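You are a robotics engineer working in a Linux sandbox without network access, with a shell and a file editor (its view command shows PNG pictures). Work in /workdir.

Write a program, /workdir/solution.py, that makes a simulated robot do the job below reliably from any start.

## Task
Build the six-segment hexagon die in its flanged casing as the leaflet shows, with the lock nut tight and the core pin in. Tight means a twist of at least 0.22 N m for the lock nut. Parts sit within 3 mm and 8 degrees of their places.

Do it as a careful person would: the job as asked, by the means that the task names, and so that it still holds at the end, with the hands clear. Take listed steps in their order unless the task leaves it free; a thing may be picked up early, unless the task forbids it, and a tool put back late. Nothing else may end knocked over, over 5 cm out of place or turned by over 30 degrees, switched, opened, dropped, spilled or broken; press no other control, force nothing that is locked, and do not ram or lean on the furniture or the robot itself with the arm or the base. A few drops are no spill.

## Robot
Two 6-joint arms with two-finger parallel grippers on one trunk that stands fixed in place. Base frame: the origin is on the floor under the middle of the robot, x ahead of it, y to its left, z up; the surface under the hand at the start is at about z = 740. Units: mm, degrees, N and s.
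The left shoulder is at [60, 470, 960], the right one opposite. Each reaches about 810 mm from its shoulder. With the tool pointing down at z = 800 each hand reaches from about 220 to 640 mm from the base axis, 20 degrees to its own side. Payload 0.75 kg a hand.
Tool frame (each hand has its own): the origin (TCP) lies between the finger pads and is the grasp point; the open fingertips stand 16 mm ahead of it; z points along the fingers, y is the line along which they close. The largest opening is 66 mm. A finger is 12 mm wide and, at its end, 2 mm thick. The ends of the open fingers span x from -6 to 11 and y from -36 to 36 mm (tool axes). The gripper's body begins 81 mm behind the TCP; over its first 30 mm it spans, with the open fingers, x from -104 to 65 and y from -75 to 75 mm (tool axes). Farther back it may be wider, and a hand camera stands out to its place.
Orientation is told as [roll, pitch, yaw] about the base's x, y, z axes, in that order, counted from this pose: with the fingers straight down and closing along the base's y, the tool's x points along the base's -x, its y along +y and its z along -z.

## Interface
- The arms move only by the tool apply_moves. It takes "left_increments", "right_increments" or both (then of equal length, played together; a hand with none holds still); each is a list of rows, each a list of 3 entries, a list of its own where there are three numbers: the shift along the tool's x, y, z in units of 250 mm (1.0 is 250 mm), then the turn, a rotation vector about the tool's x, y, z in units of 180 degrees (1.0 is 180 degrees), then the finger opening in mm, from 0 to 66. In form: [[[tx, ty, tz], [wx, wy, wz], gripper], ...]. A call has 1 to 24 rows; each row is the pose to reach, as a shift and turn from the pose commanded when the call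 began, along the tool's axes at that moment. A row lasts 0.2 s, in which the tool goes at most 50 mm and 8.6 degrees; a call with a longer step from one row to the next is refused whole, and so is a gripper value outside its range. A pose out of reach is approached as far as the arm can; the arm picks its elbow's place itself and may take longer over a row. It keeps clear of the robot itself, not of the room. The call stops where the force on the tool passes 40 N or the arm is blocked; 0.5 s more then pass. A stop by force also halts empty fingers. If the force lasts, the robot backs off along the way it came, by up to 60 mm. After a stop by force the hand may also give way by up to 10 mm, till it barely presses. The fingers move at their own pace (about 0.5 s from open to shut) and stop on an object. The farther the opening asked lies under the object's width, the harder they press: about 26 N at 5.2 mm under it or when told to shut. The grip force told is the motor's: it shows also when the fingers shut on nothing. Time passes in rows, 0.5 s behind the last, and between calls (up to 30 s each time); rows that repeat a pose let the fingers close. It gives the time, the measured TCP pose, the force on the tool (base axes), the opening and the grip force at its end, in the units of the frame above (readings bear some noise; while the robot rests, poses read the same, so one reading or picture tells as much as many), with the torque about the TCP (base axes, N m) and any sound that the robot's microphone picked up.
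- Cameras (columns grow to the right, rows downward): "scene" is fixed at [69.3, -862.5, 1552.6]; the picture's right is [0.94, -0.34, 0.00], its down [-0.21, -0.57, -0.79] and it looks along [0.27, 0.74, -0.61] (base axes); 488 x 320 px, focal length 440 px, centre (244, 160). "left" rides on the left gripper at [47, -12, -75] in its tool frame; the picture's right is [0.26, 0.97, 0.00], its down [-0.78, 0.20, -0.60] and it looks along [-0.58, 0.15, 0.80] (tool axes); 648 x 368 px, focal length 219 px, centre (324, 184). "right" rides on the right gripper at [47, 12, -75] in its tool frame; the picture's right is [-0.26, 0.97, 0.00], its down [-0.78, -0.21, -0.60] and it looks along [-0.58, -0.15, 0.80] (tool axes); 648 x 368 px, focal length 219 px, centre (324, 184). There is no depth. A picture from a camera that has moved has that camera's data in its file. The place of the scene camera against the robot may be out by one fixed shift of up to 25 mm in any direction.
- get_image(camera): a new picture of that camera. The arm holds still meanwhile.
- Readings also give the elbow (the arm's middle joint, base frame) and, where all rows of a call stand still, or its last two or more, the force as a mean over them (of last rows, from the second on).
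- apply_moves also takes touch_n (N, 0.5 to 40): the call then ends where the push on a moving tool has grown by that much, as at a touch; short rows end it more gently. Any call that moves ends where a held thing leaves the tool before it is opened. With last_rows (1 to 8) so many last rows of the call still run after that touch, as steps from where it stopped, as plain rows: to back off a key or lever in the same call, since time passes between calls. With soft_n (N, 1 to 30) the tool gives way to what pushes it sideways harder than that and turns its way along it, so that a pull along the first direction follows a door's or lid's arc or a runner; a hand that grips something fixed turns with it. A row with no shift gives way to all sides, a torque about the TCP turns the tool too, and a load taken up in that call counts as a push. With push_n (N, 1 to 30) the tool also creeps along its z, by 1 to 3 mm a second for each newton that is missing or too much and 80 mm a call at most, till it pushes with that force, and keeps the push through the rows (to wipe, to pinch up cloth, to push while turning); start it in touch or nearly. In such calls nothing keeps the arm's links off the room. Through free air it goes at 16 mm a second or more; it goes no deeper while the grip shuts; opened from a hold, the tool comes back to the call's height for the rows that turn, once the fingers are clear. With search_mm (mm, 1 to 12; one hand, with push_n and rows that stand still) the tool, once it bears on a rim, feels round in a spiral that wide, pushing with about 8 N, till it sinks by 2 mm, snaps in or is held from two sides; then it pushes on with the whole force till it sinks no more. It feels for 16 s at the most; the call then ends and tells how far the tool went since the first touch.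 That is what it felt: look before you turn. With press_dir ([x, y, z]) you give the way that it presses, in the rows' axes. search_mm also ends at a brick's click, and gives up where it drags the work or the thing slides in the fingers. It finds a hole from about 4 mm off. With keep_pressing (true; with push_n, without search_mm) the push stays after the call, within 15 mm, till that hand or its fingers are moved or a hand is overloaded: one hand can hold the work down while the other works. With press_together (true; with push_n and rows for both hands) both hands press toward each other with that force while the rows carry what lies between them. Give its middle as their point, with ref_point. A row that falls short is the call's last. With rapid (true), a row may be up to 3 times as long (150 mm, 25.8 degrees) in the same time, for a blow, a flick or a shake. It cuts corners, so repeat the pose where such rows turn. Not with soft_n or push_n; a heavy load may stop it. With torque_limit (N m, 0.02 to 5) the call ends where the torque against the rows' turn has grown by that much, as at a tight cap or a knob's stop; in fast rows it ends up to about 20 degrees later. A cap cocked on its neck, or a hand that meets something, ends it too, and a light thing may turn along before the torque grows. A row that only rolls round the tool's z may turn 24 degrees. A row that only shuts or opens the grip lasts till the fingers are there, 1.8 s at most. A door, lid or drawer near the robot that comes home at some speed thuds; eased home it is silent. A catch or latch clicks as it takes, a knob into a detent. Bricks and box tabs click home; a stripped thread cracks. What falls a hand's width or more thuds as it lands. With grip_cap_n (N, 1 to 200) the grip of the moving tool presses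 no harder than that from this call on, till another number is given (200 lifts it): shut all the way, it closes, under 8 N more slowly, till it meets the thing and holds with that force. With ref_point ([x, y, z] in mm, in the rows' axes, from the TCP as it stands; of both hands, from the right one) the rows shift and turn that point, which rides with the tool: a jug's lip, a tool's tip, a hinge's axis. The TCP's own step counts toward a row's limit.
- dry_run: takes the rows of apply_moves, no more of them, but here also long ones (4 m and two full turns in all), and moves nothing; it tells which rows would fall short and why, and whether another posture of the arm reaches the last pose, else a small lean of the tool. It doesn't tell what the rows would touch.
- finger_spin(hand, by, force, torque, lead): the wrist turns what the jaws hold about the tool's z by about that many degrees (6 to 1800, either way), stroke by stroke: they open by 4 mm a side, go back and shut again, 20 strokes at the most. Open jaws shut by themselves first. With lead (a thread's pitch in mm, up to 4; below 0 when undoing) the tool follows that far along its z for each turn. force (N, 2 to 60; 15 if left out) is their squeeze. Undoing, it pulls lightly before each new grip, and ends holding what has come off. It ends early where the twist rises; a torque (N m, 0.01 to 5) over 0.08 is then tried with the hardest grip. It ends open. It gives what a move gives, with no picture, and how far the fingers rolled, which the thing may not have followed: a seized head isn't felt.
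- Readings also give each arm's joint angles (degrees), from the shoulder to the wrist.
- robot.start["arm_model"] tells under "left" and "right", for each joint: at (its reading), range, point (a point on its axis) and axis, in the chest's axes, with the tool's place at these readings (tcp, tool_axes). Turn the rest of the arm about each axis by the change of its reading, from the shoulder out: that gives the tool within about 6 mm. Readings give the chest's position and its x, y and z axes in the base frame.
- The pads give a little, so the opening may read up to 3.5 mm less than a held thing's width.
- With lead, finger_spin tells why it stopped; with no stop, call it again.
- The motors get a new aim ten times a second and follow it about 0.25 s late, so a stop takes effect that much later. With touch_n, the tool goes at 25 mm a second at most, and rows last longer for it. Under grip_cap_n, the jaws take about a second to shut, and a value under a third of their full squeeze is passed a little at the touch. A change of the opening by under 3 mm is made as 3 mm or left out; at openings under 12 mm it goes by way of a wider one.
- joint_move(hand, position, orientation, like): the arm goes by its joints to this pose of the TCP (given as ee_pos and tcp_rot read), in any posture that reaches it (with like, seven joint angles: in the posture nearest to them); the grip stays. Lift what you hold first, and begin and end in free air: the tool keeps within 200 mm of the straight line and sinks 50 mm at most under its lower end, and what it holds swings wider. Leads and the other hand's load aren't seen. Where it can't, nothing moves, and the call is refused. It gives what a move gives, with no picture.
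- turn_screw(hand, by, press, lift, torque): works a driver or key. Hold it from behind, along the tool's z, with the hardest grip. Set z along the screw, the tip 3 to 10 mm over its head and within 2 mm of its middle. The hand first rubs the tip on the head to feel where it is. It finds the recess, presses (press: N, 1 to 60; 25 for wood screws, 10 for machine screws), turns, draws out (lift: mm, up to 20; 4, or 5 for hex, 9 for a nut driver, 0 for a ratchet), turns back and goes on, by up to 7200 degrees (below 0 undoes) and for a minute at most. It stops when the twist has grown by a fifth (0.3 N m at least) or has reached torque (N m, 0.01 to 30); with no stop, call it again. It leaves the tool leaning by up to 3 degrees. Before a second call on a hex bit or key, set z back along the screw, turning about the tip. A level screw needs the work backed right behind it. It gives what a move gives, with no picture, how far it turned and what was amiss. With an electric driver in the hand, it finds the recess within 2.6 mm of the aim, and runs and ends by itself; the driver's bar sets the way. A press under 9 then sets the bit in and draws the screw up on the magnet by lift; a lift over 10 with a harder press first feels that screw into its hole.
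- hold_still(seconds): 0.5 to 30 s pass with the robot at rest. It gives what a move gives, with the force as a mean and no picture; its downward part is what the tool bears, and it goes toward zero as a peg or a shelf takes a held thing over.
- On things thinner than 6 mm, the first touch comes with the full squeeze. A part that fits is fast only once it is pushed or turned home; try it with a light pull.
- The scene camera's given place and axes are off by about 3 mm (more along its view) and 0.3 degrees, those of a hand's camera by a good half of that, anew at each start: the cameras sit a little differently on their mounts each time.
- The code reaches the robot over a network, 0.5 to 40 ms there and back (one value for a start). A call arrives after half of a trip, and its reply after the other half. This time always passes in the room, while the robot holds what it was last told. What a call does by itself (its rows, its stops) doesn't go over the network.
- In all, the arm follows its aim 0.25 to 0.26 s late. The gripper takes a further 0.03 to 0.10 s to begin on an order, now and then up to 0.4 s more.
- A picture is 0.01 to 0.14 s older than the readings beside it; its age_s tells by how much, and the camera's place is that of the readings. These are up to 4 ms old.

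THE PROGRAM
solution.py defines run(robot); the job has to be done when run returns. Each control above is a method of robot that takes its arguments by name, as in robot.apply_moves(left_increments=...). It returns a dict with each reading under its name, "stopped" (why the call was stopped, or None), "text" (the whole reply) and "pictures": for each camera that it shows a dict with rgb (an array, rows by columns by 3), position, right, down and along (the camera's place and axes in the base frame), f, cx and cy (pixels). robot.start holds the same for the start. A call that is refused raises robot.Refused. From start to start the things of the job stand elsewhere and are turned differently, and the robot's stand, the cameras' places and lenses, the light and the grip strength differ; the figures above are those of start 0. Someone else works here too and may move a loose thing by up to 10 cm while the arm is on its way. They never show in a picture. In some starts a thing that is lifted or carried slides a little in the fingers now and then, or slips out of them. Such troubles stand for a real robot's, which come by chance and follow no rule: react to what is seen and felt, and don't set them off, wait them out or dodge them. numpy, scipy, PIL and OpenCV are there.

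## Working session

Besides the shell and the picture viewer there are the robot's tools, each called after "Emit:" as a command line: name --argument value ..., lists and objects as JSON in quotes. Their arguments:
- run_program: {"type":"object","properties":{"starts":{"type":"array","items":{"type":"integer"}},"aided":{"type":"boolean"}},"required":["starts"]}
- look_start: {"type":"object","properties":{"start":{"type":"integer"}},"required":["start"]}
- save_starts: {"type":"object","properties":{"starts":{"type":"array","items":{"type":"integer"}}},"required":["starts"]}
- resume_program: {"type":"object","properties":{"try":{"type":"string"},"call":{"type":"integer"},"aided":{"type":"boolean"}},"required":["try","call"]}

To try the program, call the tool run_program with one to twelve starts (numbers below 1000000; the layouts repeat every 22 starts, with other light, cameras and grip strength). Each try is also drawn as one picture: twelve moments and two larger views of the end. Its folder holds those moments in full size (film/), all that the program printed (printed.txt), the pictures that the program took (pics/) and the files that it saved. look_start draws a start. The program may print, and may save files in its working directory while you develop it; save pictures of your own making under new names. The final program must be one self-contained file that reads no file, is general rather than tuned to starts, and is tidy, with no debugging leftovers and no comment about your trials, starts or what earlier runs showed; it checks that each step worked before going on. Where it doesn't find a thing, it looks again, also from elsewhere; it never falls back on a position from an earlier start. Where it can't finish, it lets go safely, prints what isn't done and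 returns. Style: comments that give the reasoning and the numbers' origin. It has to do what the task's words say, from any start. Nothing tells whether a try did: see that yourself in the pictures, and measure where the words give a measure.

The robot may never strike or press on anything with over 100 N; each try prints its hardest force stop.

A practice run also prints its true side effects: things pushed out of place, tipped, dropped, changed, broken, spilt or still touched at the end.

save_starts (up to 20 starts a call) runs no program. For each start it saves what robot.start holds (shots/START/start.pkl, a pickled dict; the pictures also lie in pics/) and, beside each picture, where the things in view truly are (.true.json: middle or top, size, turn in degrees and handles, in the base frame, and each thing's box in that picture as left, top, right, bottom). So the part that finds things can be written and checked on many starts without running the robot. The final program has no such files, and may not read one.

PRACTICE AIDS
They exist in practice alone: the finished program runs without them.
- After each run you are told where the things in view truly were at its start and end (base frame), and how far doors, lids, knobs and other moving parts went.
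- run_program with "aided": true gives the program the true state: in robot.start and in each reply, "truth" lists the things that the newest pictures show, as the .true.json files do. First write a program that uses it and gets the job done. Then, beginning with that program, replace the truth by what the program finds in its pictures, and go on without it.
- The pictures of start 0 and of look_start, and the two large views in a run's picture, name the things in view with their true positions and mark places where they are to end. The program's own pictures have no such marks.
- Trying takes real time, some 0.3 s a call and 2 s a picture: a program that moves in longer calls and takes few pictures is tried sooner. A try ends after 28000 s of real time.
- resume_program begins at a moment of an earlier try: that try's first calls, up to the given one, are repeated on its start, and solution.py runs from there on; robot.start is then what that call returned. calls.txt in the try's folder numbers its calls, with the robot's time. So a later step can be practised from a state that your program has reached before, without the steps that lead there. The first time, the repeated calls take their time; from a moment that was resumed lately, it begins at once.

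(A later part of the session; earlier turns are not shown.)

```bash
cd /workdir && cat src/80_hands.py
```

```text
# ---------------------------------------------------------------------------- picking and placing

IN_HAND = np.array([.9, .3, 1.2, .6, 1.5, .6])     # the pads fix all but two shifts and one turn
SLIDING = np.array([.4, .05, .8, .1, 1, .1])        # what may change between two pictures
SEATED = np.array([.4, .4, .2, .8, .8, 1.5])        # a part's play in its seat
# Strains: comfortable, the most for building, and the most for taking a part. Towards full stretch, 606,
# the joints' play moves the hand by 5 mm.
COMFORT, LIMIT, STRETCH = 555, 566, 594


class Hands(Bench):
    """Taking parts up, seeing how they sit in the fingers, and setting them down."""

    def ease(self, arm, T):
        """How comfortably the arm works at these poses and just above: 0 at best, infinite if it can't."""
        q, strain = arm.readings(T)
        cost = (np.maximum(strain - COMFORT, 0) / 25) ** 2 + np.maximum(np.abs(q[..., 5]) - 60, 0) / 100
        wrist = T[..., :2, 3] - arm.links[2] * T[..., :2, 2]
        cost = cost + np.maximum(260 - norm(wrist, axis=-1), 0) / 20        # the trunk is near
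        steep = T[..., 2, 2] < -.48     # flatter than 61 degrees, the gripper's body is on the table
        return np.where(steep & (np.maximum(strain, arm.readings(raised(T, 35))[1]) < STRETCH), cost, np.inf)

    def plan(self, thing, places, purpose):
        """The best (cost, arm, grip, place) to bring a thing to a place, or None.
        `places` gives, for each arm that may do it, poses and their costs."""
        choices, best = grips(thing, purpose), (np.inf,)
        tools = np.array([grip.tool for grip in choices]).reshape(-1, 4, 4)
        for arm, (poses, costs) in places.items():
            take = self.ease(arm, thing.pose() @ tools) + [grip.cost + .3 * (arm not in self.busy) for grip in choices]
            fit = np.flatnonzero(take < np.inf)
            totals = take[fit, None] + self.ease(arm, poses @ tools[fit, None]) + costs
            for i in np.argsort(totals.min(1, initial=np.inf))[:150]:
                grip, T = choices[fit[i]], thing.pose() @ tools[fit[i]]
                if totals[i].min(initial=np.inf) >= best[0]:
                    break
                gap = min(self.clearance(P, grip.opening, thing) for P in (T, self.stand_off(T)))
                for k in np.argsort(totals[i])[:20 * (gap > 3)]:
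                    cost = totals[i, k] + max(12 - gap, 0) / 5
                    if cost < best[0] and (purpose == "build" or self.clearance(poses[k] @ grip.tool, grip.opening, thing) > 8):
                        best = cost, arm, grip, poses[k]
        return best if best[0] < np.inf else None

    @staticmethod
    def stand_off(T, distance=38):
        """Before and above a grip, where the camera has the part in full view."""
        return raised(T @ pose([0, 0, -distance * .8]), distance * .2)

    def grasp(self, arm, thing, grip):
        """Closes the fingers on a thing, after two close looks at it."""
        self.travel(arm, self.stand_off(thing.pose() @ grip.tool))
        arm.fingers(grip.opening)
        for distance in (38, 20):
            arm.settle(self.stand_off(thing.pose() @ grip.tool, distance), 2.5, 2)
            self.behold(arm, thing)
            if norm(arm.miss(thing.pose() @ grip.tool)[3:]) > 25:
                raise Trouble("the %s is turned otherwise than it seemed" % thing.kind)
        T = thing.pose() @ grip.tool
        arm.settle(self.stand_off(T, 14), 1.5, 2)
        arm.move(T, 30, free=False)
        if norm(arm.miss(T)[:3]) < 5:       # else a finger has landed on something
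            arm.settle(T, .9, 5)
        there = norm(arm.miss(T)[:3]) < 3.5
        if there:
            arm.fingers(grip.shut)
        if not there or abs(arm.opening + 1.5 - grip.width) > 3:     # the pads give by 1.5 mm
            if there:
                self.forget(thing)
            arm.fingers(grip.opening)
            arm.move(self.stand_off(T), 60, free=False)
            raise Trouble("the fingers did not get round the " + thing.kind)

    def slide(self, arm, thing, grip, place):
        """Takes a thing along the table to a place."""
        self.grasp(arm, thing, grip)
        T = arm.true_pose()
        local = inverse(T) @ thing.local
        try:
            arm.move(pose((place - thing.local)[:3, 3] + UP * (2 if thing.kind == "casing" else .5)) @ T, 30, free=False)
            arm.move(arm.true_pose(), 20, free=False)
        finally:
            self.scene.put(thing, resting(thing.kind, arm.true_pose() @ local))
            arm.fingers(grip.opening)
        self.withdraw(arm, thing)

    def withdraw(self, arm, thing):
        arm.move(self.over(arm, self.stand_off(arm.true_pose()), TABLE), 60, free=False)
        self.behold(arm, thing)

    def pick(self, arm, thing, grip):
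        self.grasp(arm, thing, grip)
        T = thing.pose() @ grip.tool
        self.attach(arm, thing, grip)
        arm.move(raised(T, 28), 50, free=thing.kind != "pin")

    def behold(self, arm, thing):
        if self.confirm([self.look(arm)], thing) < THERE:
            self.forget(thing)
            raise Trouble("the %s is not where it was" % thing.kind)

    def attach(self, arm, thing, grip):
        """The closing pads centre the part and turn it parallel to them."""
        slip = pose_step(pose(-PAD) @ inverse(arm.true_pose()) @ thing.pose() @ grip.tool @ pose(PAD))
        local = pose(PAD) @ step_pose(slip * [1, 0, 1, 0, 1, 0]) @ pose(-PAD) @ inverse(grip.tool)
        self.scene.put(thing, local, arm, IN_HAND, pose(PAD))
        arm.held, arm.width = thing, arm.opening
        arm.doubt[:, 0, 0] += (SAG * WEIGHTS[thing.kind] / 25) ** 2

    def check_hold(self, arm):
        if arm.held and arm.opening < arm.width - 3:
            raise Trouble("the %s has slipped out" % arm.held.kind)

    def fit_held(self, view, margin=0.0):
        """Finds how the part sits in the fingers now. Many poses along the line of sight look alike,
        so the likeliest counts: no change, or else a slide the way its weight pulls.
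        Where other edges lie behind the part, a change has to show by some `margin`."""
        arm, thing = view.arm, view.arm.held
        self.check_hold(arm)
        down = -view.tool[2, :3] * [1, 0, 1]
        down /= norm(down)
        along, across = grid((-4.9, -4.2), (12, 4.2), .7).reshape(-1, 3).T[:2]
        slides = np.outer(along, down) + np.outer(across, np.cross(down, [0, 1, 0]))
        angles = np.arange(-20, 21, 2.0)
        turned = [pose(PAD, about(1, a)) @ pose(-PAD) @ thing.local for a in angles]
        scores = match([view], thing.shape, [view.tool @ T for T in turned], slides @ view.tool[:3, :3].T, -np.inf)
        scores -= np.maximum(.008 * along, -.015 * along) + .02 * np.abs(across) + .006 * np.abs(angles[:, None])
        k, i = np.unravel_index(scores.argmax(), scores.shape)
        if scores[k, i] >= scores[angles == 0, norm(slides, axis=1) < .8].max() + margin:
            self.scene.revise(thing, pose(slides[i]) @ turned[k], SLIDING, pose(PAD))
            self.scene.adjust([view], [thing], CLOSE)

    def examine(self, arm, goal):
        """On the way to a goal, looks at the held part where there is bare mat behind it."""
        now, hull = arm.true_pose()[:3, 3], apply(arm.held.local, arm.held.shape.hull[::5])
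        goal = self.over(arm, goal, TABLE + 40)
        tools = np.array([pose(shift) @ goal for shift in grid((-150, -150), (150, 150), 25).reshape(-1, 3)])
        eye, points = apply(goal, arm.mount[:3, 3]), apply(goal, hull)
        behind = np.concatenate([eye + (points - eye) * (TABLE + z - eye[2]) / (points[:, 2:] - eye[2]) for z in (0, 30)])
        behind = behind + (tools - goal)[:, None, :3, 3]
        gap = inside(self.mat, behind)
        for thing in self.scene.things:
            if thing.parent is None:
                gap = np.minimum(gap, -inside(outline_of(thing.corners()), behind))
        way = norm(tools[:, :3, 3] - now, axis=1) + 1.5 * norm(tools[:, :3, 3] - goal[:3, 3], axis=1)
        costs = self.ease(arm, tools) + way / 100 + np.maximum(15 - gap.min(1), 0) / 4
        for T in tools[np.argsort(costs)][:np.isfinite(costs).sum()]:
            T = self.over(arm, T, self.tops(T[:3, 3], T[:3, 3], 75))
            if self.clearance(T, arm.grip, arm.held) > 12:
                self.travel(arm, T)
                break
        self.fit_held(self.look(arm))

    def release(self, arm, local, parent=None, play=16):
        """Opens the fingers by `play`; the part is then expected at `local`."""
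        thing, arm.held = arm.held, None
        self.scene.put(thing, local, parent, SEATED if parent else ON_TABLE)
        arm.doubt[:, 0, 0] += (SAG * WEIGHTS[thing.kind] / 25) ** 2
        arm.fingers(min(arm.opening + 1.5 + play, 66))

    def set_down(self, arm, place):
        """Puts the held part on the table."""
        thing = arm.held

        def tool(height):
            return raised(place, height) @ inverse(thing.local)

        self.travel(arm, tool(15))
        view = self.look(arm)
        self.fit_held(view)
        self.scene.adjust([view], [t for t in self.scene.things if t is not thing and norm(t.middle() - thing.middle()) < 160])
        arm.move(tool(6), 40)
        arm.settle(tool(6), 2, 2)
        for depth in (1.5, 4, 7):       # till the table holds the hand up
            arm.move(tool(-depth), 20, free=False)
            if arm.miss(tool(-depth))[2] < -1.2:
                break
        self.check_hold(arm)
        arm.move(arm.true_pose(), 20, free=False)
        thing.seat = None
        self.release(arm, resting(thing.kind, thing.pose()))
        self.withdraw(arm, thing)

    def free_spots(self, thing, room):
        """Points of the mat that have this much room round them."""
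        spots = grid((240, -320), (560, 340), 12).reshape(-1, 3) + TABLE * UP
        gap = inside(self.mat, spots) + room - thing.shape.radius + 8
        for other in self.scene.things:
            if other is not thing and other.parent is None:
                gap = np.minimum(gap, -inside(outline_of(other.corners()), spots))
        return spots[gap > room], gap[gap > room] - room

    def strain(self, arm, points, height=55):
        """The arm's strain with the fingers upright over these points."""
        T = np.tile(pose(R=tool_axes(0)), np.shape(points)[:-1] + (1, 1))
        T[..., :3, 3] = points * [1, 1, 0] + (TABLE + height) * UP
        return np.minimum(arm.readings(T)[1], 606) + np.maximum(norm(T[..., :3, 3] - arm.shoulder, axis=-1) - 630, 0)
```

```bash
cd /workdir && sed -n 1,270p src/90_job.py
```

```text
# ---------------------------------------------------------------------------- the job

# Each part's place in the casing (height of its foot), in the leaflet's order.
SEATS = {"ejector": HOLE_FLOOR, "segment": POCKET_FLOOR, "ring": BOSS_TOP, "nut": 26.0, "pin": 8.0}
LANE = 53.0                         # the flange's radius and 7 mm
DIE_TOP = 50.0                      # of the seated segments and the ring
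THREAD_START, PITCH = 32.0, 2.0     # the height of the nut's foot where the thread takes, and its pitch
TWIST, LEAST_TWIST = .29, .24       # N m: aimed at, and accepted; the task asks for 0.22
MOST_TROUBLES = 30
# A part's way in, as heights in the casing: where its foot is clear of all, the rim it has to pass, and
# the floor for the fingertips. Then how far outward of its seat it comes down, how far it is swayed
# if it catches, and by how much the fingers open.
WAY_IN = {
    "ejector": (BOSS_TOP - 8, POCKET_FLOOR, BOSS_TOP + 1.5, 0, 3, 8),
    "segment": (DIE_TOP, BOSS_TOP, DIE_TOP + .3, 7, 2, 5),
    "ring": (DIE_TOP, DIE_TOP, BOSS_TOP + 1.5, 0, 3, 12),
    "nut": (DIE_TOP, DIE_TOP, 0, 0, 0, 12),
    "pin": (56, 46, 56, 0, 0, 12),
}
# How to put down a part that can't be stood up yet, and the cost of that. A segment comes nearer to
# standing on its inner face; let go on a sharp edge, it falls onto a flank.
LAID = {"ejector": [(LYING["ejector"][0], 6)],
        "segment": [(LYING["segment"][0], 6), (laid("segment", 10.6, 90), 14)],
        "pin": [(laid("pin", height, roll, tilt), cost) for roll in (0, 180)
                for height, tilt, cost in ((4.9, 86.8, 6), (20, 60, 30))]}


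class Job(Hands):
    """The leaflet's steps."""

    def __init__(self, robot):
        super().__init__(robot)
        self.twist = 0.0                # that the lock nut has been seen to bear
        self.idle = [.07]               # torque readings while it ran freely: the wrist's own friction

    @property
    def casing(self):
        return self.scene.of_kind("casing")[0]

    def loose(self, kind):
        return [thing for thing in self.scene.of_kind(kind) if thing.parent is None]

    def built(self, kind):
        return [thing for thing in self.scene.of_kind(kind) if isinstance(thing.parent, Thing)]

    def to_do(self):
        steps = [kind for kind in SEATS if len(self.built(kind)) < WANTED[kind]]
        if self.twist < LEAST_TWIST:
            steps.insert(len(steps) - ("pin" in steps), "tight nut")
        return steps

    def seats(self, kind, anywhere=False):
        """The poses in the casing that the next part of this kind may take."""
        if kind != "segment":
            return [pose(SEATS[kind] * UP, about(2, yaw)) for yaw in range(0, 360, SHAPES[kind].period or 20)]
        seats = [pose(SEATS[kind] * UP, about(2, yaw)) @ pose([SEGMENT_SEAT, 0, 0]) for yaw in range(0, 360, 60)]
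        taken = [any(norm((t.local - seat)[:2, 3]) < 6 for t in self.built(kind)) for seat in seats]
        # Next to one that is in, so that only the last goes between two others.
        return [seat for k, seat in enumerate(seats) if not taken[k] and (
            anywhere or not any(taken) or taken[k - 1] or taken[(k + 1) % 6])]

    def builders(self):
        """The arms that reach the casing well enough to build in it."""
        strains = [self.strain(arm, self.casing.middle(), 70) for arm in self.arms]
        return [arm for arm, strain in zip(self.arms, strains) if strain <= max(LIMIT, min(strains))]

    def best_plan(self, things, places, purpose):
        """The cheapest (thing, arm, grip, place), or None. Either end of a lying part may become
        its top, and any side of the standing pin its front."""
        plans = []
        for thing in things:
            T = thing.local
            if thing.kind == "pin":
                alike = [T @ pose(R=about(2, yaw)) for yaw in range(10, 180, 10) if not lies(T)]
            else:
                alike = [T @ pose(thing.shape.height * UP, about(0, 180))] * lies(T)
            for thing.local in [T] + alike:
                plan = self.plan(thing, places, purpose)
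                plans += [(plan[0], thing, thing.local, plan[1:])] if plan else []
            thing.local = T
        if plans:
            _, thing, T, plan = min(plans, key=lambda plan: plan[0])
            if T is not thing.local:
                self.scene.put(thing, T)
            return (thing, *plan)

    # -- making ready

    def good_spots(self, arm, thing, lying, allowed):
        """A few (spot, cost) to put a part. It should be well inside the mat, with room round it, where
        a builder can take it upright. Lying, it needs room for a leaning gripper, and reach from all sides."""
        spots, gaps = self.free_spots(thing, thing.shape.radius + 14)
        strain = np.min([self.strain(builder, spots) for builder in self.builders()], axis=0)
        own, way = self.strain(arm, spots), norm((spots - thing.middle())[:, :2], axis=1)
        cost = np.maximum(strain - COMFORT + 10, 0) / 12 + 8 * (strain > STRETCH - 14) + np.maximum(own - COMFORT, 0) / 40
        cost += np.maximum(25 - gaps, 0) / 15 + np.maximum(70 - inside(self.mat, spots), 0) / 30 + way / 300
        cost += lying * (np.maximum(own - 470, 0) / 40 + np.maximum(60 - gaps, 0) / 20)
        usable, best = allowed(spots) & ((way > 25) | (thing.parent is arm)), []
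        for spot, cost in sorted(zip(spots[usable], cost[usable]), key=lambda pair: pair[1]):
            if len(best) < 10 and all(norm(spot - other) > 20 for other, _ in best):
                best.append((spot, cost))
        return best

    def stations(self, arm, thing, allowed=lambda spots: True):
        """Poses to put a part down in, and their costs."""
        rests = [(np.eye(4), 0)] * (thing.kind != "pin")
        if lies(thing.pose()) or thing.parent or thing.kind == "pin":
            rests += LAID.get(thing.kind, [])
        places, costs = [], []
        for rest, extra in rests:
            for spot, cost in self.good_spots(arm, thing, lies(rest), allowed):
                shoulder = min((builder.shoulder for builder in self.builders()), key=lambda point: norm(point - spot))
                for yaw in range(0, 360, 20):
                    # To be stood up, a part is taken from its top end, so that should face the arm.
                    askew = abs(wrap(yaw - heading(shoulder - spot), 360 if thing.kind == "pin" else 180))
                    places.append(raised(standing(*spot[:2], yaw) @ rest, 3 * lies(rest)))
                    costs.append(cost + extra + lies(rest) * askew / 40)
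        return np.reshape(places, (-1, 4, 4)), np.array(costs)

    def carry(self, thing, allowed):
        """Takes a part to a better place or posture, if there is a way."""
        plan = self.best_plan([thing], {arm: self.stations(arm, thing, allowed) for arm in self.arms}, "carry")
        if plan:
            _, arm, grip, place = plan
            self.pick(arm, thing, grip)
            self.set_down(arm, place)
        return bool(plan)

    def drag(self, thing, allowed):
        """Slides a lying part out of a corner to where there is room to turn it, if there is a way."""
        here = thing.middle() * [1, 1, 0] + TABLE * UP
        rims = np.concatenate([apply(t.local, t.shape.points[::6]) for t in self.scene.things if t.parent is None and t is not thing])
        needed = np.minimum(norm((rims - here)[:, :2], axis=1) - 3, thing.shape.radius + 10)

        def open_way(spots):
            return allowed(spots) & (norm(spots - here, axis=1) < 130) & (off_line(rims, here, spots[:, None]) > needed).all(1)

        places = {}
        for arm in self.arms:
            spots = self.good_spots(arm, thing, True, open_way)
            places[arm] = np.reshape([pose(spot - here) @ thing.local for spot, _ in spots], (-1, 4, 4)), [c for _, c in spots]
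        plan = self.plan(thing, places, "slide")
        if plan:
            self.slide(plan[1], thing, *plan[2:])
        return bool(plan)

    def shift(self, things, allowed=lambda spots: True):
        """Moves the first of these parts that can be moved. If none can, a neighbour makes room."""
        near = [t for t in self.scene.things if t.kind in SEATS and t.parent is None and t not in things
                and norm(t.middle() - things[0].middle()) < 110]
        near.sort(key=lambda t: norm(t.middle() - things[0].middle()) + 100 * (t.kind == "pin"))
        for thing in things + near:
            if self.carry(thing, allowed) or lies(thing.local) and self.drag(thing, allowed):
                return True
        raise Trouble("no way to take hold of the " + things[0].kind)

    def place_casing(self, for_both=False):
        """Step 1: the casing has to stand where an upright hand reaches it. It is too heavy to lift, so it is
        slid there, once the parts in its way have been moved. If the way is free, it may later be slid
        to where both hands reach it, so that parts need not be passed across. Tells if there was a way."""
        casing, here = self.casing, self.casing.local[:3, 3]
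        spots = grid((290, -320), (560, 340), 10).reshape(-1, 3) + TABLE * UP
        strain = np.sort([self.strain(arm, spots, 70) for arm in self.arms], axis=0)[int(for_both)]
        cost = norm(spots - here, axis=1) / 60 + np.maximum(strain - COMFORT + 15, 0) / 8
        cost += 100 * ((strain > LIMIT - 8) | (inside(self.mat, spots) < 50))
        in_way = {}
        for thing in self.scene.things:
            if thing.parent is None and thing is not casing:
                rim = apply(thing.local, thing.shape.points[::8])[:, None]
                in_way[thing] = (off_line(rim, here, spots) < np.minimum(LANE, off_line(rim, here, here) - 1)).any(0)
                cost += in_way[thing] * (100 if for_both or thing.kind in ("block", "pin") else 2)
                cost += np.maximum(LANE + 20 - off_line(rim, spots, spots).min(0), 0) / 20
        best = cost.argmin()
        blockers = [thing for thing in in_way if in_way[thing][best]]
        if cost[best] > 100:
            return False
        if blockers:
            return self.shift(blockers, lambda free: off_line(free, here, spots[best]) > LANE + blockers[0].shape.radius + 12)
        if self.built("nut"):
            self.slide_die(spots[best] - here)
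            return True
        place = pose(spots[best] - here) @ casing.local
        plan = self.plan(casing, dict.fromkeys(self.arms, (place[None], np.zeros(1))), "slide")
        if plan:
            self.slide(plan[1], casing, *plan[2:])
        return bool(plan)

    # -- building

    def tool_for(self, arm, seat, height, outward=0.0):
        """The tool's pose that holds the part over its seat, with its foot at this height in the casing."""
        T = self.casing.pose() @ seat @ pose([outward, 0, height - seat[2, 3]]) @ inverse(arm.held.local)
        if arm.held.shape.period == 0:      # a round part's own turn is of no account
            axis = self.casing.pose() @ pose(height * UP)
            T = axis @ pose(R=about(2, wrap(arm.yaw - heading(T[:3, 1])))) @ inverse(axis) @ T
        return T

    def sight(self, arm, turn=8):
        """One picture gives both the part in the fingers and the casing, so the arm's errors drop out."""
        view, casing = self.look(arm), self.casing
        if arm.held:
            self.fit_held(view, .06)
        for thing in self.scene.things:
            if thing.parent is casing:
                self.scene.put(thing, thing.seat, casing, SEATED + [0, 0, .8 * (thing.kind == "nut"), 0, 0, 0])
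        if self.scene.track([view], casing, [.7, .7, 0, 0, 0, 1], turn) < THERE:
            self.forget(casing)
            raise Trouble("the casing is not where it was")
        return view

    def sink(self, arm, T, sway=0.0):
        """Lowers the part to T. Where it lands on a rim, it is rubbed round lightly till it drops in."""
        arm.move(T, 15, free=False)
        for radius in (1.0, 1.8, 2.6):
            self.check_hold(arm)
            short = -arm.miss(T)[2]
            if short < 2:
                return True
            light = raised(T, max(short - 4, 0))
            turns = np.arange(1, 15) * 2 * np.pi / 12
            path = [pose(radius * np.array([np.cos(a), np.sin(a), 0])) @ light @ pose(R=about(2, sway * np.sin(2.5 * a)))
                    for a in turns] + [light, T]
            joints = [arm.joints_for(P) for P in path]
            arm.follow([q for q in joints if q is not None], free=False)
        return -arm.miss(T)[2] < 2

    def insert(self, arm, seat, clear, rim, floor, outward, sway):
        """Leads the part in from the height `clear` over the `rim`, till it is home or the fingertips
        are down at `floor`."""
        arm.yaw = heading((self.casing.pose() @ seat @ inverse(arm.held.local))[:3, 1])
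        for _ in range(4):
            self.examine(arm, self.tool_for(arm, seat, clear + 10, outward))
            self.travel(arm, self.tool_for(arm, seat, clear + 10, outward))
            self.sight(arm)
            arm.move(self.tool_for(arm, seat, clear + 4, outward), 30)
            self.sight(arm)
            tip = apply(inverse(arm.held.local), FEELER[:2])[:, 2].min()
            end = max(seat[2, 3] + 1, floor - tip)
            if outward:
                arm.settle(self.tool_for(arm, seat, clear + 4, outward), 1.5)
                arm.move(self.tool_for(arm, seat, rim + 3, outward), 30, free=False)
                arm.move(self.tool_for(arm, seat, rim + 3, -.5), 15, free=False)
                arm.settle(self.tool_for(arm, seat, rim + 3, -.5), 1.6, 2, free=False)
            else:
                arm.settle(self.tool_for(arm, seat, rim + 3), .7, 4)
            if self.sink(arm, self.tool_for(arm, seat, max(end, rim - 6)), sway) and (
                    end >= rim - 6 or self.sink(arm, self.tool_for(arm, seat, end), sway)):
                return
            arm.move(self.tool_for(arm, seat, rim + 3), 20, free=False)
            arm.move(self.tool_for(arm, seat, clear + 8, outward), 30, free=False)
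        arm.held.seat = None
        raise Trouble("the %s does not go in" % arm.held.kind)

    def let_go(self, arm, play):
        self.release(arm, arm.held.seat, self.casing, play)
        arm.move(raised(arm.true_pose(), 22), 40, free=False)

    def over_seat(self, arm, seat, height):
        """The upright tool, as it would hold a segment in this seat, with the fingertips at this height."""
        T = self.casing.pose() @ seat
        tools = [pinch(apply(T, (height - POCKET_FLOOR) * UP), heading(T[:3, 0]) + flip, 0, FEELER[:2].mean(0)) for flip in (0, 180)]
        return min(tools, key=lambda T: abs(arm.readings(T)[0][5] - arm.q[5]) + 999 * (arm.joints_for(T) is None))

    def feel(self, arm, seat):
        """Presses on a segment's seat with the shut fingers, and tells how far what is in it stands proud.
        A segment that is wedged drops home when it is rubbed."""
        def tool(height):
            return self.over_seat(arm, seat @ pose([1, 0, 0]), DIE_TOP + height)
```

```bash
cd /workdir && sed -n 271,520p src/90_job.py; cat dev/sum.sh dev/lg.sh dev/build.sh
```

```text
        if norm(arm.miss(tool(20))[:3]) > 15:
            self.travel(arm, tool(25))
            self.sight(arm)
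        arm.fingers(0)
        arm.move(tool(10), 40, free=False)
        arm.settle(tool(10), 1.5, 2)
        for _ in range(3):
            arm.move(tool(-5), 20, free=False)
            proud = -arm.miss(tool(0))[2]
            if proud < 1.8:
                break
            self.sink(arm, tool(0), 6)
        arm.move(tool(20), 40, free=False)
        return proud

    def check_segment(self, arm, thing):
        """A segment that stays wedged is drawn out again, to be put in anew."""
        proud = self.feel(arm, thing.seat)
        if proud < -2.7:
            self.forget(thing)
            raise Trouble("the segment is not in its seat")
        if proud > 4:
            T = self.over_seat(arm, thing.seat, DIE_TOP + max(proud - 7, .5))
            self.scene.put(thing, raised(thing.seat, proud), self.casing, SEATED)
            arm.fingers(22)
            arm.move(T, 20, free=False)
            arm.fingers(0)
            self.attach(arm, thing, Grip(inverse(thing.pose()) @ T, 12, 0))
            arm.width = HOLDS["segment"][1] - 1.3
            arm.move(raised(T, 36 - proud), 20, free=False)
            raise Trouble("the segment was wedged")

    def shows_in_seat(self, arm, thing, least):
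        arm.fingers(max(arm.grip, 45))
        return self.scene.support([self.sight(arm)], thing) > least

    def build(self, kind):
        """Takes up a part of this kind to build it in, or else brings one to where that can be done from."""
        seats = np.array([self.casing.pose() @ seat for seat in self.seats(kind)])
        things = sorted(self.loose(kind), key=lambda t: (not lies(t.local), norm(t.middle() - self.casing.middle())))
        plan = self.best_plan(things, dict.fromkeys(self.builders(), (seats, np.zeros(len(seats)))), "build")
        if plan is None:
            others = [arm for arm in self.arms if arm not in self.builders()]
            across = any(self.strain(arm, t.middle()) < self.strain(self.builders()[0], t.middle()) for arm in others for t in things)
            return across and self.place_casing(for_both=True) or self.shift(things)
        thing, arm, grip, place = plan
        seat = inverse(self.casing.pose()) @ place
        self.pick(arm, thing, grip)
        thing.seat = raised(seat, (THREAD_START - SEATS["nut"]) * (kind == "nut"))
        self.build_in(arm, thing)

    def build_in(self, arm, thing):
        *heights, play = WAY_IN[thing.kind]
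        self.insert(arm, thing.seat, *heights)
        self.let_go(arm, play)
        if thing.kind == "segment":
            self.check_segment(arm, thing)
        elif not self.shows_in_seat(arm, thing, THERE):
            self.forget(thing)
            raise Trouble("the %s is not in its seat" % thing.kind)

    def fell_in(self, kind, near):
        """Whether a part that was lost over the casing has dropped into its place."""
        if kind != self.to_do()[0] or norm((near - self.casing.middle())[:2]) > 45:
            return False
        arm, seats = self.builders()[0], self.seats(kind, anywhere=True)
        seats.sort(key=lambda seat: norm(apply(self.casing.pose(), seat[:3, 3]) - near))
        for seat in seats[:3 if kind == "segment" else 1]:
            if kind == "segment" and self.feel(arm, seat) < -2.7:
                continue
            thing = self.scene.add(Thing(kind, seat, self.casing))
            thing.seat = raised(seat, (THREAD_START - SEATS["nut"]) * (kind == "nut"))
            if kind == "segment":
                self.check_segment(arm, thing)
                return True
            self.travel(arm, pose(self.casing.local[:3, 3] + 105 * UP, tool_axes(0)))
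            if self.shows_in_seat(arm, thing, SURE):
                return True
            self.scene.things.remove(thing)
        return False

    # -- the lock nut

    def grip_nut(self, arm, nut, roll):
        """Takes the nut on the wrist's axis, with the wrist at this angle."""
        def tool():
            T = self.casing.pose() @ pose((nut.seat[2, 3] + HOLDS["nut"][3] + PAD[2]) * UP, DOWN)
            return T @ pose(R=about(2, roll - arm.readings(T)[0][5]))

        arm.fingers(66)
        if norm(arm.miss(tool())[:3]) > 6:
            self.travel(arm, raised(tool(), 24))
            self.sight(arm)
            arm.settle(raised(tool(), 24), 1.5)
        arm.move(tool(), 60, free=False)
        arm.settle(tool(), .8, 4)
        arm.fingers(0)
        if abs(arm.opening + 1 - HOLDS["nut"][1]) > 3:
            raise Trouble("the fingers did not get round the nut")

    def leave_nut(self, arm, nut, turned):
        """Lets go without turning back. The casing has gone with the hand, and may have turned."""
        self.scene.put(self.casing, pose((arm.true_pose()[:3, 3] - nut.middle()) * [1, 1, 0]) @ self.casing.local)
        arm.fingers(66)
        arm.resync()
        nut.seat = pose(np.clip(nut.seat[2, 3] - PITCH * turned / 360, SEATS["nut"], THREAD_START) * UP)
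        self.sight(arm, 40)

    def screw(self):
        """Runs the nut down stroke by stroke till the torque rises, then tightens it."""
        nut = self.built("nut")[0]
        arm = min(self.builders(), key=lambda arm: arm not in self.busy)
        for _ in range(9):              # it takes five
            self.grip_nut(arm, nut, -114)
            torque = arm.roll(228, 12, push_n=6, torque_limit=.15)
            stiff = torque is None or torque > .25
            self.idle += [torque] * (not stiff)
            self.leave_nut(arm, nut, arm.q[5] + 114)
            if stiff and nut.local[2, 3] < SEATS["nut"] + 1.5:
                return self.tighten(arm, nut)
            if stiff:                   # a cocked nut is backed off, to take the thread anew
                self.grip_nut(arm, nut, 114)
                arm.roll(-228, 12, push_n=4)
                self.leave_nut(arm, nut, -228)
        raise Trouble("the nut does not go down")

    def tighten(self, arm, nut):
        """Only the table's friction holds the casing: 0.19 N m, and 0.011 more for each newton of push.
        But the push also eats into the pads' hold; 0.3 of the grip's force leaves enough for the twist.
        No stop on torque is used here, since the wrist swings back after one and loosens the nut."""
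        twists = []
        for _ in range(3):
            self.grip_nut(arm, nut, -60)
            push = float(np.clip(.3 * arm.reply[arm.name + "_grasp_force"], 6, 10))
            twists += [(arm.roll(by, 2, push_n=push) or 0) - np.median(self.idle) for by in (18, 8)]
            self.twist = np.mean(sorted(twists)[-2:])       # one reading is only good to 0.03
            self.leave_nut(arm, nut, 0)
            if self.twist > TWIST:
                break
        if self.twist < LEAST_TWIST:
            raise Trouble("the nut is not tight")

    def slide_die(self, shift):
        """With the nut on, the casing is slid by the nut. That may loosen it, so it is tightened anew."""
        nut, arm = self.built("nut")[0], self.builders()[0]
        self.grip_nut(arm, nut, 0)
        self.twist = 0.0
        try:
            arm.move(pose(shift + 2 * UP) @ arm.true_pose(), 30, free=False)
            arm.move(arm.true_pose(), 20, free=False)
        finally:
            self.leave_nut(arm, nut, 0)
        self.tighten(arm, nut)

    # -- the whole

    def seek(self, kind, near=None):
        """Looks for a part: first round where it was, then all over the bench from ever new viewpoints."""
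        if near is not None and (self.search(kind, self.look_at(near, 190, (0, 55, -55)), near[:2] - 140, near[:2] + 140)
                                 or self.fell_in(kind, near)):
            return
        for shift in (0, 25, -15):
            if self.search(kind, self.survey(shift), *BENCH):
                return
        raise Trouble("can't find the " + kind)

    def free_hand(self, arm):
        """Puts a part that is still held on the table, in any way that the present grip allows."""
        thing = arm.held
        arm.move(self.over(arm, arm.true_pose(), self.tops(thing.middle(), thing.middle(), 30)), 40, free=False)
        self.fit_held(self.look(arm))
        places, costs = self.stations(arm, thing)
        costs = costs + self.ease(arm, places @ inverse(thing.local))
        for k in np.argsort(costs)[:np.isfinite(costs).sum()]:
            if self.clearance(places[k] @ inverse(thing.local), min(round(arm.width) + 18, 66), thing) > 8:
                return self.set_down(arm, places[k])
        raise Trouble("no place to put the %s down" % thing.kind)

    def check_hands(self):
        """After a trouble: notes a part that has left the fingers, and opens fingers that hold nothing."""
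        for arm in self.arms:
            if arm.held and arm.opening < arm.width - 3:
                self.forget(arm.held)
                arm.held = None
            if arm.grip < 10 and not arm.held:
                arm.fingers(min(arm.opening + 16, 66))
                arm.resync()
        return next((arm for arm in self.arms if arm.held), None)

    def step(self, troubles):
        """Does what comes next. Each step starts from what is known then, so any may be tried again."""
        holder, step = self.check_hands(), self.to_do()[0]
        if holder and (holder.held.seat is None or troubles > 2 or self.lost and holder.held.kind == "nut"):
            self.free_hand(holder)
        elif self.lost:
            self.seek(*self.lost.pop())
        elif holder:
            self.build_in(holder, holder.held)
        elif "casing" in self.missing():
            self.seek("casing")
        elif step == "tight nut":
            self.screw()
        elif not self.loose(step):
            self.seek(step)
        elif self.strain(self.builders()[0], self.casing.middle(), 70) < LIMIT + 10 * (step != "ejector") or not self.place_casing():
            self.build(step)

    def leave(self):
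        """Puts down what is still held, and lifts the hands clear."""
        def rise(arm):
            arm.move(self.over(arm, arm.true_pose(), TABLE + 180))

        for action in [self.free_hand] * 2 + [rise] * 2:
            for arm in list(self.busy):
                try:
                    if self.check_hands() is arm or action is rise:
                        action(arm)
                except Trouble as trouble:
                    print("Trouble:", trouble)

    def run(self):
        troubles = in_a_row = 0
        for _ in range(90):             # a job without troubles takes 12 to 22 steps
            if not self.to_do() or in_a_row > 5 or troubles > MOST_TROUBLES:
                break
            try:
                self.step(in_a_row) if self.leaflet is not None else self.get_bearings()
                in_a_row = 0
            except Trouble as trouble:
                troubles, in_a_row = troubles + 1, in_a_row + 1
                print("Trouble:", trouble)
        self.leave()
        print("Not done: " + ", ".join(self.to_do()) if self.to_do() else
              "The die is built; the nut bore %.2f N m." % self.twist)


def run(robot):
    Job(robot).run()
#!/bin/bash
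# sum.sh RUN [from] [to]: outline of a log
f=$(ls -d /workdir/runs/$1*|head -1)/log.txt
awk -v a=${2:-0} -v b=${3:-99999} '($1+0>=a && $1+0<=b) || $1!~/^[0-9]+$/' $f | grep -E "TROUBLE|SLIP|Error|File|> (pick|slide|seek|free_h|fell|drag|inspect|forget|set_down|tighten|screw|rescue)" | sed -e 's/  */ /g' -e 's/\[ /[/g' -e 's/^ \([0-9]*\) [0-9]*s/\1/' -e 's/\.[0-9]\([] ]\)/\1/g' -e 's/grip(lean/(/' | cut -c1-${W:-100} | uniq
#!/bin/bash
# lg.sh RUN [from call] [to call] [grep -v pattern]: compact log
f=$(ls -d /workdir/runs/$1*|head -1)/log.txt
awk -v a=${2:-0} -v b=${3:-99999} '($1+0>=a && $1+0<=b) || $1!~/^[0-9]+$/' $f | grep -v -E -e "${4:-confirm|fingers|mv [0-9]* miss|CHECKP}" -e '^ *[~^]+ *$' | sed -e 's/  */ /g' -e 's/\[ /[/g' -e 's/^ \([0-9]*\) [0-9]*s/\1/' | cut -c1-${W:-160}
#!/bin/bash
# build.sh [checkpoint] [extra file]
cd /workdir; cat src/*.py dev/hooks.py > solution.py
[ -n "$1" ] && [ "$1" != - ] && echo "RESUME='$1'" >> solution.py
[ -n "$2" ] && cat $2 >> solution.py
python3 -m py_compile solution.py
```

```bash
cd /workdir && cat dev/hooks.py; dev/sum.sh 022_start24 | head -40; dev/sum.sh 022_start27 | head -30;  dev/sum.sh 022_start31 | head
```

```text
# ======================= dev hooks
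import pickle, os, time, traceback, functools
np.set_printoptions(precision=1, suppress=True, linewidth=200, floatmode='fixed')
class Dev: calls = 0; n = 0; depth = 0; out = None; job = None; t0 = time.time()
def log(*a):
    a = [x if isinstance(x, str) else str(x) for x in a]
    print('%4d %4.0fs' % (Dev.calls, Dev.clock), ' ' * Dev.depth, *a, file=Dev.out, flush=True)
Dev.wait = {}; Dev.cnt = {}; Dev.clock = 0; Dev.truth = None
class Spy:
    def __init__(s, r): s.r = r; s.start = r.start; s.Refused = r.Refused
    def __getattr__(s, k):
        f = getattr(s.r, k)
        def g(**kw):
            Dev.calls += 1
            t = time.time(); rep = f(**kw); Dev.wait[k] = Dev.wait.get(k, 0) + time.time() - t; Dev.cnt[k] = Dev.cnt.get(k, 0) + 1
            Dev.clock = rep.get('clock', Dev.clock); Dev.truth = rep.get('truth')
            if rep.get('stopped') and 'left the tool' in rep['stopped']: log('SLIP at', *[(a.true_pose()[:3, 3], a.held.kind) for a in Dev.job.arms if a.held], rep['left_ee_pos'], rep['right_ee_pos'])
            if rep.get('stopped') or k in ('finger_spin',) or any(w in rep['text'] for w in ('thud', 'click', 'crack', 'short by', 'sound')): log('!!', k, ' | '.join(l for l in rep['text'].split('\n') if not l.startswith(('left_', 'right_', 'chest', 'clock')))[:500])
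            return rep
        return g
def brief(x):
    if isinstance(x, Arm): return x.name
    if isinstance(x, Thing): return '%s@%s' % (x.kind, x.middle())
    if isinstance(x, Grip): return 'grip(lean %d w %.0f)' % (np.degrees(np.arccos(np.clip(-x.tool[2, 2], -1, 1))) + .5, x.width)
    if isinstance(x, np.ndarray) and x.shape == (4, 4): return '%s y%.0f' % (x[:3, 3], heading(x[:3, 0]))
    if isinstance(x, (tuple, list)): return '(' + ','.join(brief(y) for y in x[:3]) + ')'
    if isinstance(x, View): return 'v%d' % x.no
    if callable(x) or isinstance(x, dict): return ""
    if isinstance(x, float): return '%.2f' % x
    return str(x)
def traced(cls, name, after=None):
    f = getattr(cls, name)
    @functools.wraps(f)
    def g(self, *a, **k):
        log('>', name, *[brief(x) for x in a]); Dev.depth += 1
        try: r = f(self, *a, **k)
        except Trouble as e: log('TROUBLE', e); raise
        finally: Dev.depth -= 1
        if r is not None or after: log('<', name, brief(r), after(self, *a) if after else '')
        return r
    setattr(cls, name, g)
_look = Bench.look
def look(self, arm):
    v = _look(self, arm); Dev.n += 1; v.no = Dev.n; return v
Bench.look = look
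_adjust = Scene.adjust
def adjust(self, views, things, *a, **kw):
    before = [(t.local.copy()) for t in things]; tool = [v.tool.copy() for v in views]
    _adjust(self, views, things, *a, **kw)
    if not Dev.quiet: report(self, views, things, before, tool)
Dev.quiet = False
_track = Scene.track
def track(self, views, thing, *a, **kw):
    things = [t for t in self.things if norm(t.middle() - thing.middle()) < 150]; before = [(t.local.copy()) for t in things]; tool = [v.tool.copy() for v in views]
    Dev.quiet = True; r = _track(self, views, thing, *a, **kw); Dev.quiet = False
    report(self, views, things, before, tool); return r
Scene.track = track
def report(self, views, things, before, tool):
    if len(views) > 3 and len(things) < 3: return
    sup = [self.support(views, t) if len(views) < 4 and (isinstance(t.parent, Arm) or t.parent is None and norm(t.middle() - views[-1].tool[:3, 3]) < 110) else 0 for t in things]
    msg = ' '.join('%s %.2f d%.1f' % (t.kind[:3] + ('*' if isinstance(t.parent, Arm) else ''), s, norm(apply(t.local, t.shape.hull) - apply(b, t.shape.hull), axis=1).max()) for t, b, s in zip(things, before, sup) if s > 0)
    log('adj v%d' % views[-1].no, 'tool', pose_step(inverse(tool[-1]) @ views[-1].tool), msg)
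    if len(views) <= 3:
        for v in views:
            if v.arm.held: log('   held', pose_step(pose(-PAD) @ v.arm.held.local @ pose(R=np.diag([1, -1, -1]))), 'open %.1f' % v.opening)
            if getattr(Dev, 'truth', None) and (v.arm.held or any(isinstance(t.parent, Thing) for t in things)):
                tr = Dev.truth['things'] if isinstance(Dev.truth, dict) else Dev.truth
                c = [t for t in tr if t['name'] == 'flanged casing']
                if c and len(things) > 1:
                    off = self.of_kind('casing')[0].middle() - c[0]['centre']; msg = ''
                    for t in things:
                        if isinstance(t.parent, Arm) or t.parent is not None and not v.arm.held and t is self.things[-1]:
                            k = [u for u in tr if u['name'].endswith(t.kind)]
                            if k: u = min(k, key=lambda u: norm(u['centre'] + off - t.middle(v))); msg += ' %s z%d t%d%s' % (t.kind[:3], u['centre'][2], u['tilt'], (t.middle(v) - off - u['centre']))
                    log('   truth', msg)
            pickle.dump(dict(rgb=v.rgb, f=v.f, c=v.centre, T=v.T, tool=v.tool, opening=v.opening, mount=v.arm.mount, things=[(t.kind, t.pose(v), type(t.parent).__name__) for t in self.things]), open('v%03d.pkl' % v.no, 'wb'))
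Scene.adjust = adjust
_move = Arm.move
def move(self, T, speed=200., free=True):
    d = norm(self.miss(T)[:3]); _move(self, T, speed, free)
    if speed < 100: log('mv %.0f%s miss' % (d, '' if free else ' c'), self.miss(T), 'F', np.array(self.reply[self.name + '_wrist_force']))
Arm.move = move
_fingers = Arm.fingers
def fingers(self, o):
    _fingers(self, o); log('fingers %.0f -> %.1f' % (o, self.opening), self.reply[self.name + '_grasp_force'])
Arm.fingers = fingers
for n in 'survey inspect search confirm forget find_casing'.split(): traced(Bench, n)
for n in 'pick set_down slide'.split(): traced(Hands, n)
for n in 'place_casing slide_die shift build insert let_go screw feel tighten grip_nut free_hand seek fell_in drag shows_in_seat'.split(): traced(Job, n)
traced(Job, 'sink', lambda s, arm, T, *a: arm.miss(T))
_survey = Bench.survey
def survey(self, shift=0):
    views = _survey(self, shift)
    if self.mat is None:
        pickle.dump((self.robot.start, [(v.arm.name, '', dict(rgb=v.rgb, f=v.f, cx=v.centre[0] + .5, cy=v.centre[1] + .5), v.q, v.opening) for v in views]), open('survey.pkl', 'wb'))
    return views
Bench.survey = survey
def tr(name):
    t = Dev.truth['things'] if isinstance(Dev.truth, dict) else Dev.truth
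    return [(*map(int, u['centre']), int(u['yaw']), u['tilt']) for u in t or [] if u['name'].endswith(name)]
def checkpoint(job):
    for a in job.arms: a.robot = None; a.reply = {k: v for k, v in a.reply.items() if k != 'pictures'}
    r = job.robot; job.robot = None; sh = [t.shape for t in job.scene.things]
    state = dict(arms=[{k: v for k, v in a.__dict__.items() if k != 'held'} for a in job.arms], cov=job.scene.cov, busy=[a.name for a in job.busy], n=Dev.n, calls=Dev.calls,
                 things=[(t.kind, t.local, t.index, t.parent is not None, t.seat) for t in job.scene.things], rest={k: v for k, v in job.__dict__.items() if k not in ('arms', 'scene', 'busy', 'robot', 'get_bearings')})
    pickle.dump(state, open('cp%d.pkl' % Dev.calls, 'wb')); log('CHECKPOINT', Dev.calls, 'slack', *['%.2f' % x for a in job.arms for x in a.slack])
    job.robot = r
    for a in job.arms: a.robot = r
def restore(robot, path):
    st = pickle.load(open(os.path.join('/workdir', path), 'rb')); job = Job.__new__(Job); job.__dict__.update(st['rest']); job.robot = robot; job.arms = []
    for d in st['arms']:
        a = Arm.__new__(Arm); a.__dict__.update(d); a.robot = robot; a.held = None; job.arms.append(a)
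    job.scene = Scene(job.arms); job.scene.cov = st['cov']; job.busy = {a for a in job.arms if a.name in st['busy']}
    job.__dict__.setdefault('lost', []); job.__dict__.setdefault('idle', [.07]); job.__dict__.setdefault('twist', 0); job.__dict__.setdefault('mirages', [])
    for k, l, i, p, *seat in st['things']:
        t = Thing(k, l, p); t.index = i; job.scene.things.append(t)
        if p and not seat:
            R = about(2, round(heading(l[:3, 0]) / 60) * 60); seat = [pose(SEATS[k] * UP + R[:, 0] * SEGMENT_SEAT * (k == 'segment'), R)]
        t.seat = seat[0] if seat else None
    for t in job.scene.things: t.parent = job.casing if t.parent else None
    Dev.n = st['n']; Dev.calls = st['calls']
    return job
_build = Job.build
_step = Job.step
def step(self, troubles):
    if not any(a.held for a in self.arms): checkpoint(self)
    if not getattr(Dev, 'listed', 0): Dev.listed = 1; log('things', *[brief(t) for t in self.scene.things])
    return _step(self, troubles)
Job.step = step
_roll = Arm.roll
def roll(self, by, rate, **k):
    r = _roll(self, by, rate, **k); log('roll', by, k, '->', r, 'F', np.array(self.reply[self.name + '_wrist_force']), 'z %.1f q %.0f' % (self.true_pose()[2, 3] - TABLE, self.q[5])); return r
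Arm.roll = roll
_leave = Job.leave_nut
def leave(self, arm, nut, turned):
    _leave(self, arm, nut, turned); log('nut at %.1f' % nut.seat[2, 3], *([tr('lock nut'), tr('casing')] if Dev.truth else []))
Job.leave_nut = leave
def run(robot):
    Dev.out = open('log.txt', 'w'); robot = Spy(robot)
    try:
        if RESUME and robot.start['clock'] > 1: job = restore(robot, min(RESUME.split(','), key=lambda p: abs(max(a['reply']['clock'] for a in pickle.load(open('/workdir/' + p, 'rb'))['arms']) - robot.start['clock']))); job.get_bearings = lambda: None
        else: job = Job(robot)
        Dev.job = job
        (EXTRA or Job.run)(job)
    except Exception as e:
        log(traceback.format_exc()); print('EXC', repr(e))
    print('calls', Dev.calls, 'real %.0f cpu %.0f' % (time.time() - Dev.t0, time.process_time()), {k[:5]: (Dev.cnt[k], int(v)) for k, v in Dev.wait.items()})
RESUME = None; EXTRA = None
59 > slide left casing@[515 43 757] ( 20 w 50) [480 130 740] y104
74 > pick right ejector@[473 -169 759] ( 0 w 13)
87 > set_down right [348 4 740] y-80
97 > pick left ejector@[348 3 759] ( 0 w 13)
136 TROUBLE the left arm's move ended early (stopped in row 5 (left hand): the force on the tool pas
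140 TROUBLE the ejector has slipped out
140 > forget ejector@[479 199 815]
142 > seek ejector [479 199 740]
152 > inspect (v34,v35,v36) ejector@[477 173 746]
152 > inspect (v34,v35,v36) ejector@[456 167 746]
160 > fell_in ejector [479 199 740]
270 > inspect (v58,v59,v60) ejector@[539 467 746]
280 > inspect (v58,v59,v60) ejector@[540 520 746]
335 > inspect (v79,v80,v81) ejector@[540 512 746]
335 > inspect (v79,v80,v81) ejector@[630 -175 746]
335 > inspect (v79,v80,v81) ejector@[394 -226 746]
335 > inspect (v79,v80,v81) ejector@[427 491 746]
345 TROUBLE can't find the ejector
345 > seek ejector
457 > inspect (v118,v119,v120) ejector@[539 465 746]
468 > inspect (v118,v119,v120) ejector@[538 522 746]
522 > inspect (v139,v140,v141) ejector@[540 508 746]
522 > inspect (v139,v140,v141) ejector@[395 -227 746]
522 TROUBLE can't find the ejector
522 > seek ejector
578 > inspect (v157,v158,v159) ejector@[632 -172 746]
578 > inspect (v157,v158,v159) ejector@[589 -158 746]
632 > inspect (v175,v176,v177) ejector@[538 470 746]
642 > inspect (v175,v176,v177) ejector@[539 520 746]
642 > inspect (v175,v176,v177) ejector@[665 -96 759]
697 > inspect (v196,v197,v198) ejector@[540 509 746]
697 > inspect (v196,v197,v198) ejector@[575 509 759]
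707 TROUBLE can't find the ejector
707 > seek ejector
818 > inspect (v235,v236,v237) ejector@[539 513 746]
818 > inspect (v235,v236,v237) ejector@[539 470 746]
884 > inspect (v256,v257,v258) ejector@[540 510 746]
884 TROUBLE can't find the ejector
57 > slide left casing@[500 107 757] ( 5 w 50) [510 180 740] y79
74 > pick right ejector@[631 -39 759] ( 55 w 14)
86 TROUBLE the fingers did not get round the ejector
86 > pick right ejector@[630 -40 759] ( 50 w 14)
99 TROUBLE the fingers did not get round the ejector
99 > pick right ejector@[631 -39 759] ( 50 w 14)
110 TROUBLE the fingers did not get round the ejector
110 > pick right ejector@[631 -39 759] ( 55 w 14)
122 TROUBLE the fingers did not get round the ejector
122 > pick right ejector@[630 -39 759] ( 50 w 14)
134 TROUBLE the fingers did not get round the ejector
134 > pick right ejector@[631 -39 759] ( 50 w 14)
145 TROUBLE the fingers did not get round the ejector
59 > pick left ejector@[639 24 759] ( 55 w 14)
62 TROUBLE out of the left arm's reach
62 > pick left ejector@[639 24 759] ( 55 w 14)
62 TROUBLE out of the left arm's reach
62 > pick left ejector@[639 24 759] ( 55 w 14)
62 TROUBLE out of the left arm's reach
62 > pick left ejector@[639 24 759] ( 55 w 14)
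62 TROUBLE out of the left arm's reach
62 > pick left ejector@[639 24 759] ( 55 w 14)
62 TROUBLE out of the left arm's reach
```

```bash
cd /workdir && dev/lg.sh 022_start24 97 142 'confirm|CHECKP' | head -90
```

```text
97 adj v25 tool [-0.2 -0.2 -0.3 0.0 0.1 -0.1] eje 0.60 d1.2 seg 0.71 d0.1
97 < shift True 
97 < build True 
97 > build ejector
97 > pick left ejector@[348.7 3.7 759.0] grip(lean 0 w 13)
103 fingers 29 -> 29.1 0.0
104 adj v26 tool [-0.1 -0.0 -0.1 -0.0 -0.0 -0.0] eje 0.81 d0.9
105 mv 18 miss [0.3 -1.1 2.1 -0.1 -0.0 0.6] F [0.1 -0.2 1.3]
106 adj v27 tool [-0.2 0.2 0.2 0.0 0.0 0.0] eje 0.81 d0.2 seg 0.76 d0.0
107 mv 4 miss [-0.6 -0.6 2.1 -0.2 0.0 0.1] F [2.7 -2.8 -1.0]
108 mv 12 c miss [-0.7 0.4 -0.2 0.1 0.0 0.0] F [1.2 -0.4 0.3]
109 fingers 0 -> 12.7 33.1
110 mv 28 miss [0.7 -2.0 5.2 -0.4 -0.2 0.0] F [1.7 -1.5 -0.1]
110 > insert left [0.0 0.0 8.0] y-60 26.00 22.00 35.50 0 3
115 adj v28 tool [0.0 0.0 0.0 0.0 0.0 0.0] eje* 0.78 d0.3
115 held [0.4 -0.1 32.9 0.1 -0.3 150.2] open 12.7
118 adj v29 tool [-0.1 0.2 0.4 -0.1 -0.1 -0.0] seg 0.83 d0.0 seg 0.08 d0.0 eje* 0.80 d0.0 seg 0.68 d0.0 cas 0.73 d0.7
118 held [0.4 -0.1 32.9 0.1 -0.3 150.2] open 12.7
118 truth eje z796 t0[-0.2 -0.7 0.1]
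119 mv 7 miss [-0.2 -0.6 -0.9 0.0 -0.1 0.1] F [-0.7 -0.2 0.5]
120 adj v30 tool [-0.1 -0.0 0.3 -0.1 -0.1 0.0] seg 0.77 d0.0 seg 0.15 d0.0 eje* 0.80 d0.0 seg 0.66 d0.0 cas 0.72 d0.1
120 held [0.4 -0.1 32.9 0.1 -0.3 150.2] open 12.7
120 truth eje z790 t1[-0.8 -0.6 -0.1]
121 mv 6 miss [-0.2 -0.2 -0.1 -0.1 -0.1 -0.1] F [-1.4 0.7 -0.6]
121 > sink left [482.9 125.8 801.0] y-166 3
122 mv 9 c miss [-2.1 1.6 -6.2 0.5 0.4 -0.2] F [-2.0 1.6 2.8]
125 < sink False [-2.4 1.4 -6.1 0.4 0.6 -0.0]
126 mv 4 c miss [-0.1 -0.5 2.4 -0.2 -0.0 0.1] F [1.6 -1.2 -0.2]
127 mv 11 c miss [0.6 -0.7 3.3 -0.2 -0.1 0.0] F [2.0 -1.6 -1.0]
131 adj v31 tool [0.0 0.0 0.0 0.0 0.0 0.0] eje* 0.63 d0.2
131 held [0.4 0.1 32.8 -0.1 -0.1 150.1] open 12.7
134 adj v32 tool [-0.1 0.1 0.2 -0.1 -0.1 -0.0] seg 0.80 d0.0 seg 0.10 d0.0 eje* 0.76 d0.0 seg 0.61 d0.0 cas 0.72 d0.1
134 held [0.4 0.1 32.8 -0.1 -0.1 150.1] open 12.7
134 truth eje z795 t0[-0.6 -0.5 -0.1]
135 !! apply_moves left joints allow a turn about the tool's z of: [230.0, -120.0] | stops so far: 1, the hardest at 40 N | stopped in row 5 (left hand): the fo
136 TROUBLE the left arm's move ended early (stopped in row 5 (left hand): the force on the tool passed its limit at 40 N (the readings are from after the stop)
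136 TROUBLE the left arm's move ended early (stopped in row 5 (left hand): the force on the tool passed its limit at 40 N (the readings are from after the stop)
136 > insert left [0.0 0.0 8.0] y-60 26.00 22.00 35.50 0 3
140 TROUBLE the ejector has slipped out
140 > forget ejector@[479.0 199.2 815.9]
141 fingers 16 -> 16.1 0.1
142 > seek ejector [479.0 199.2 740.0]
```

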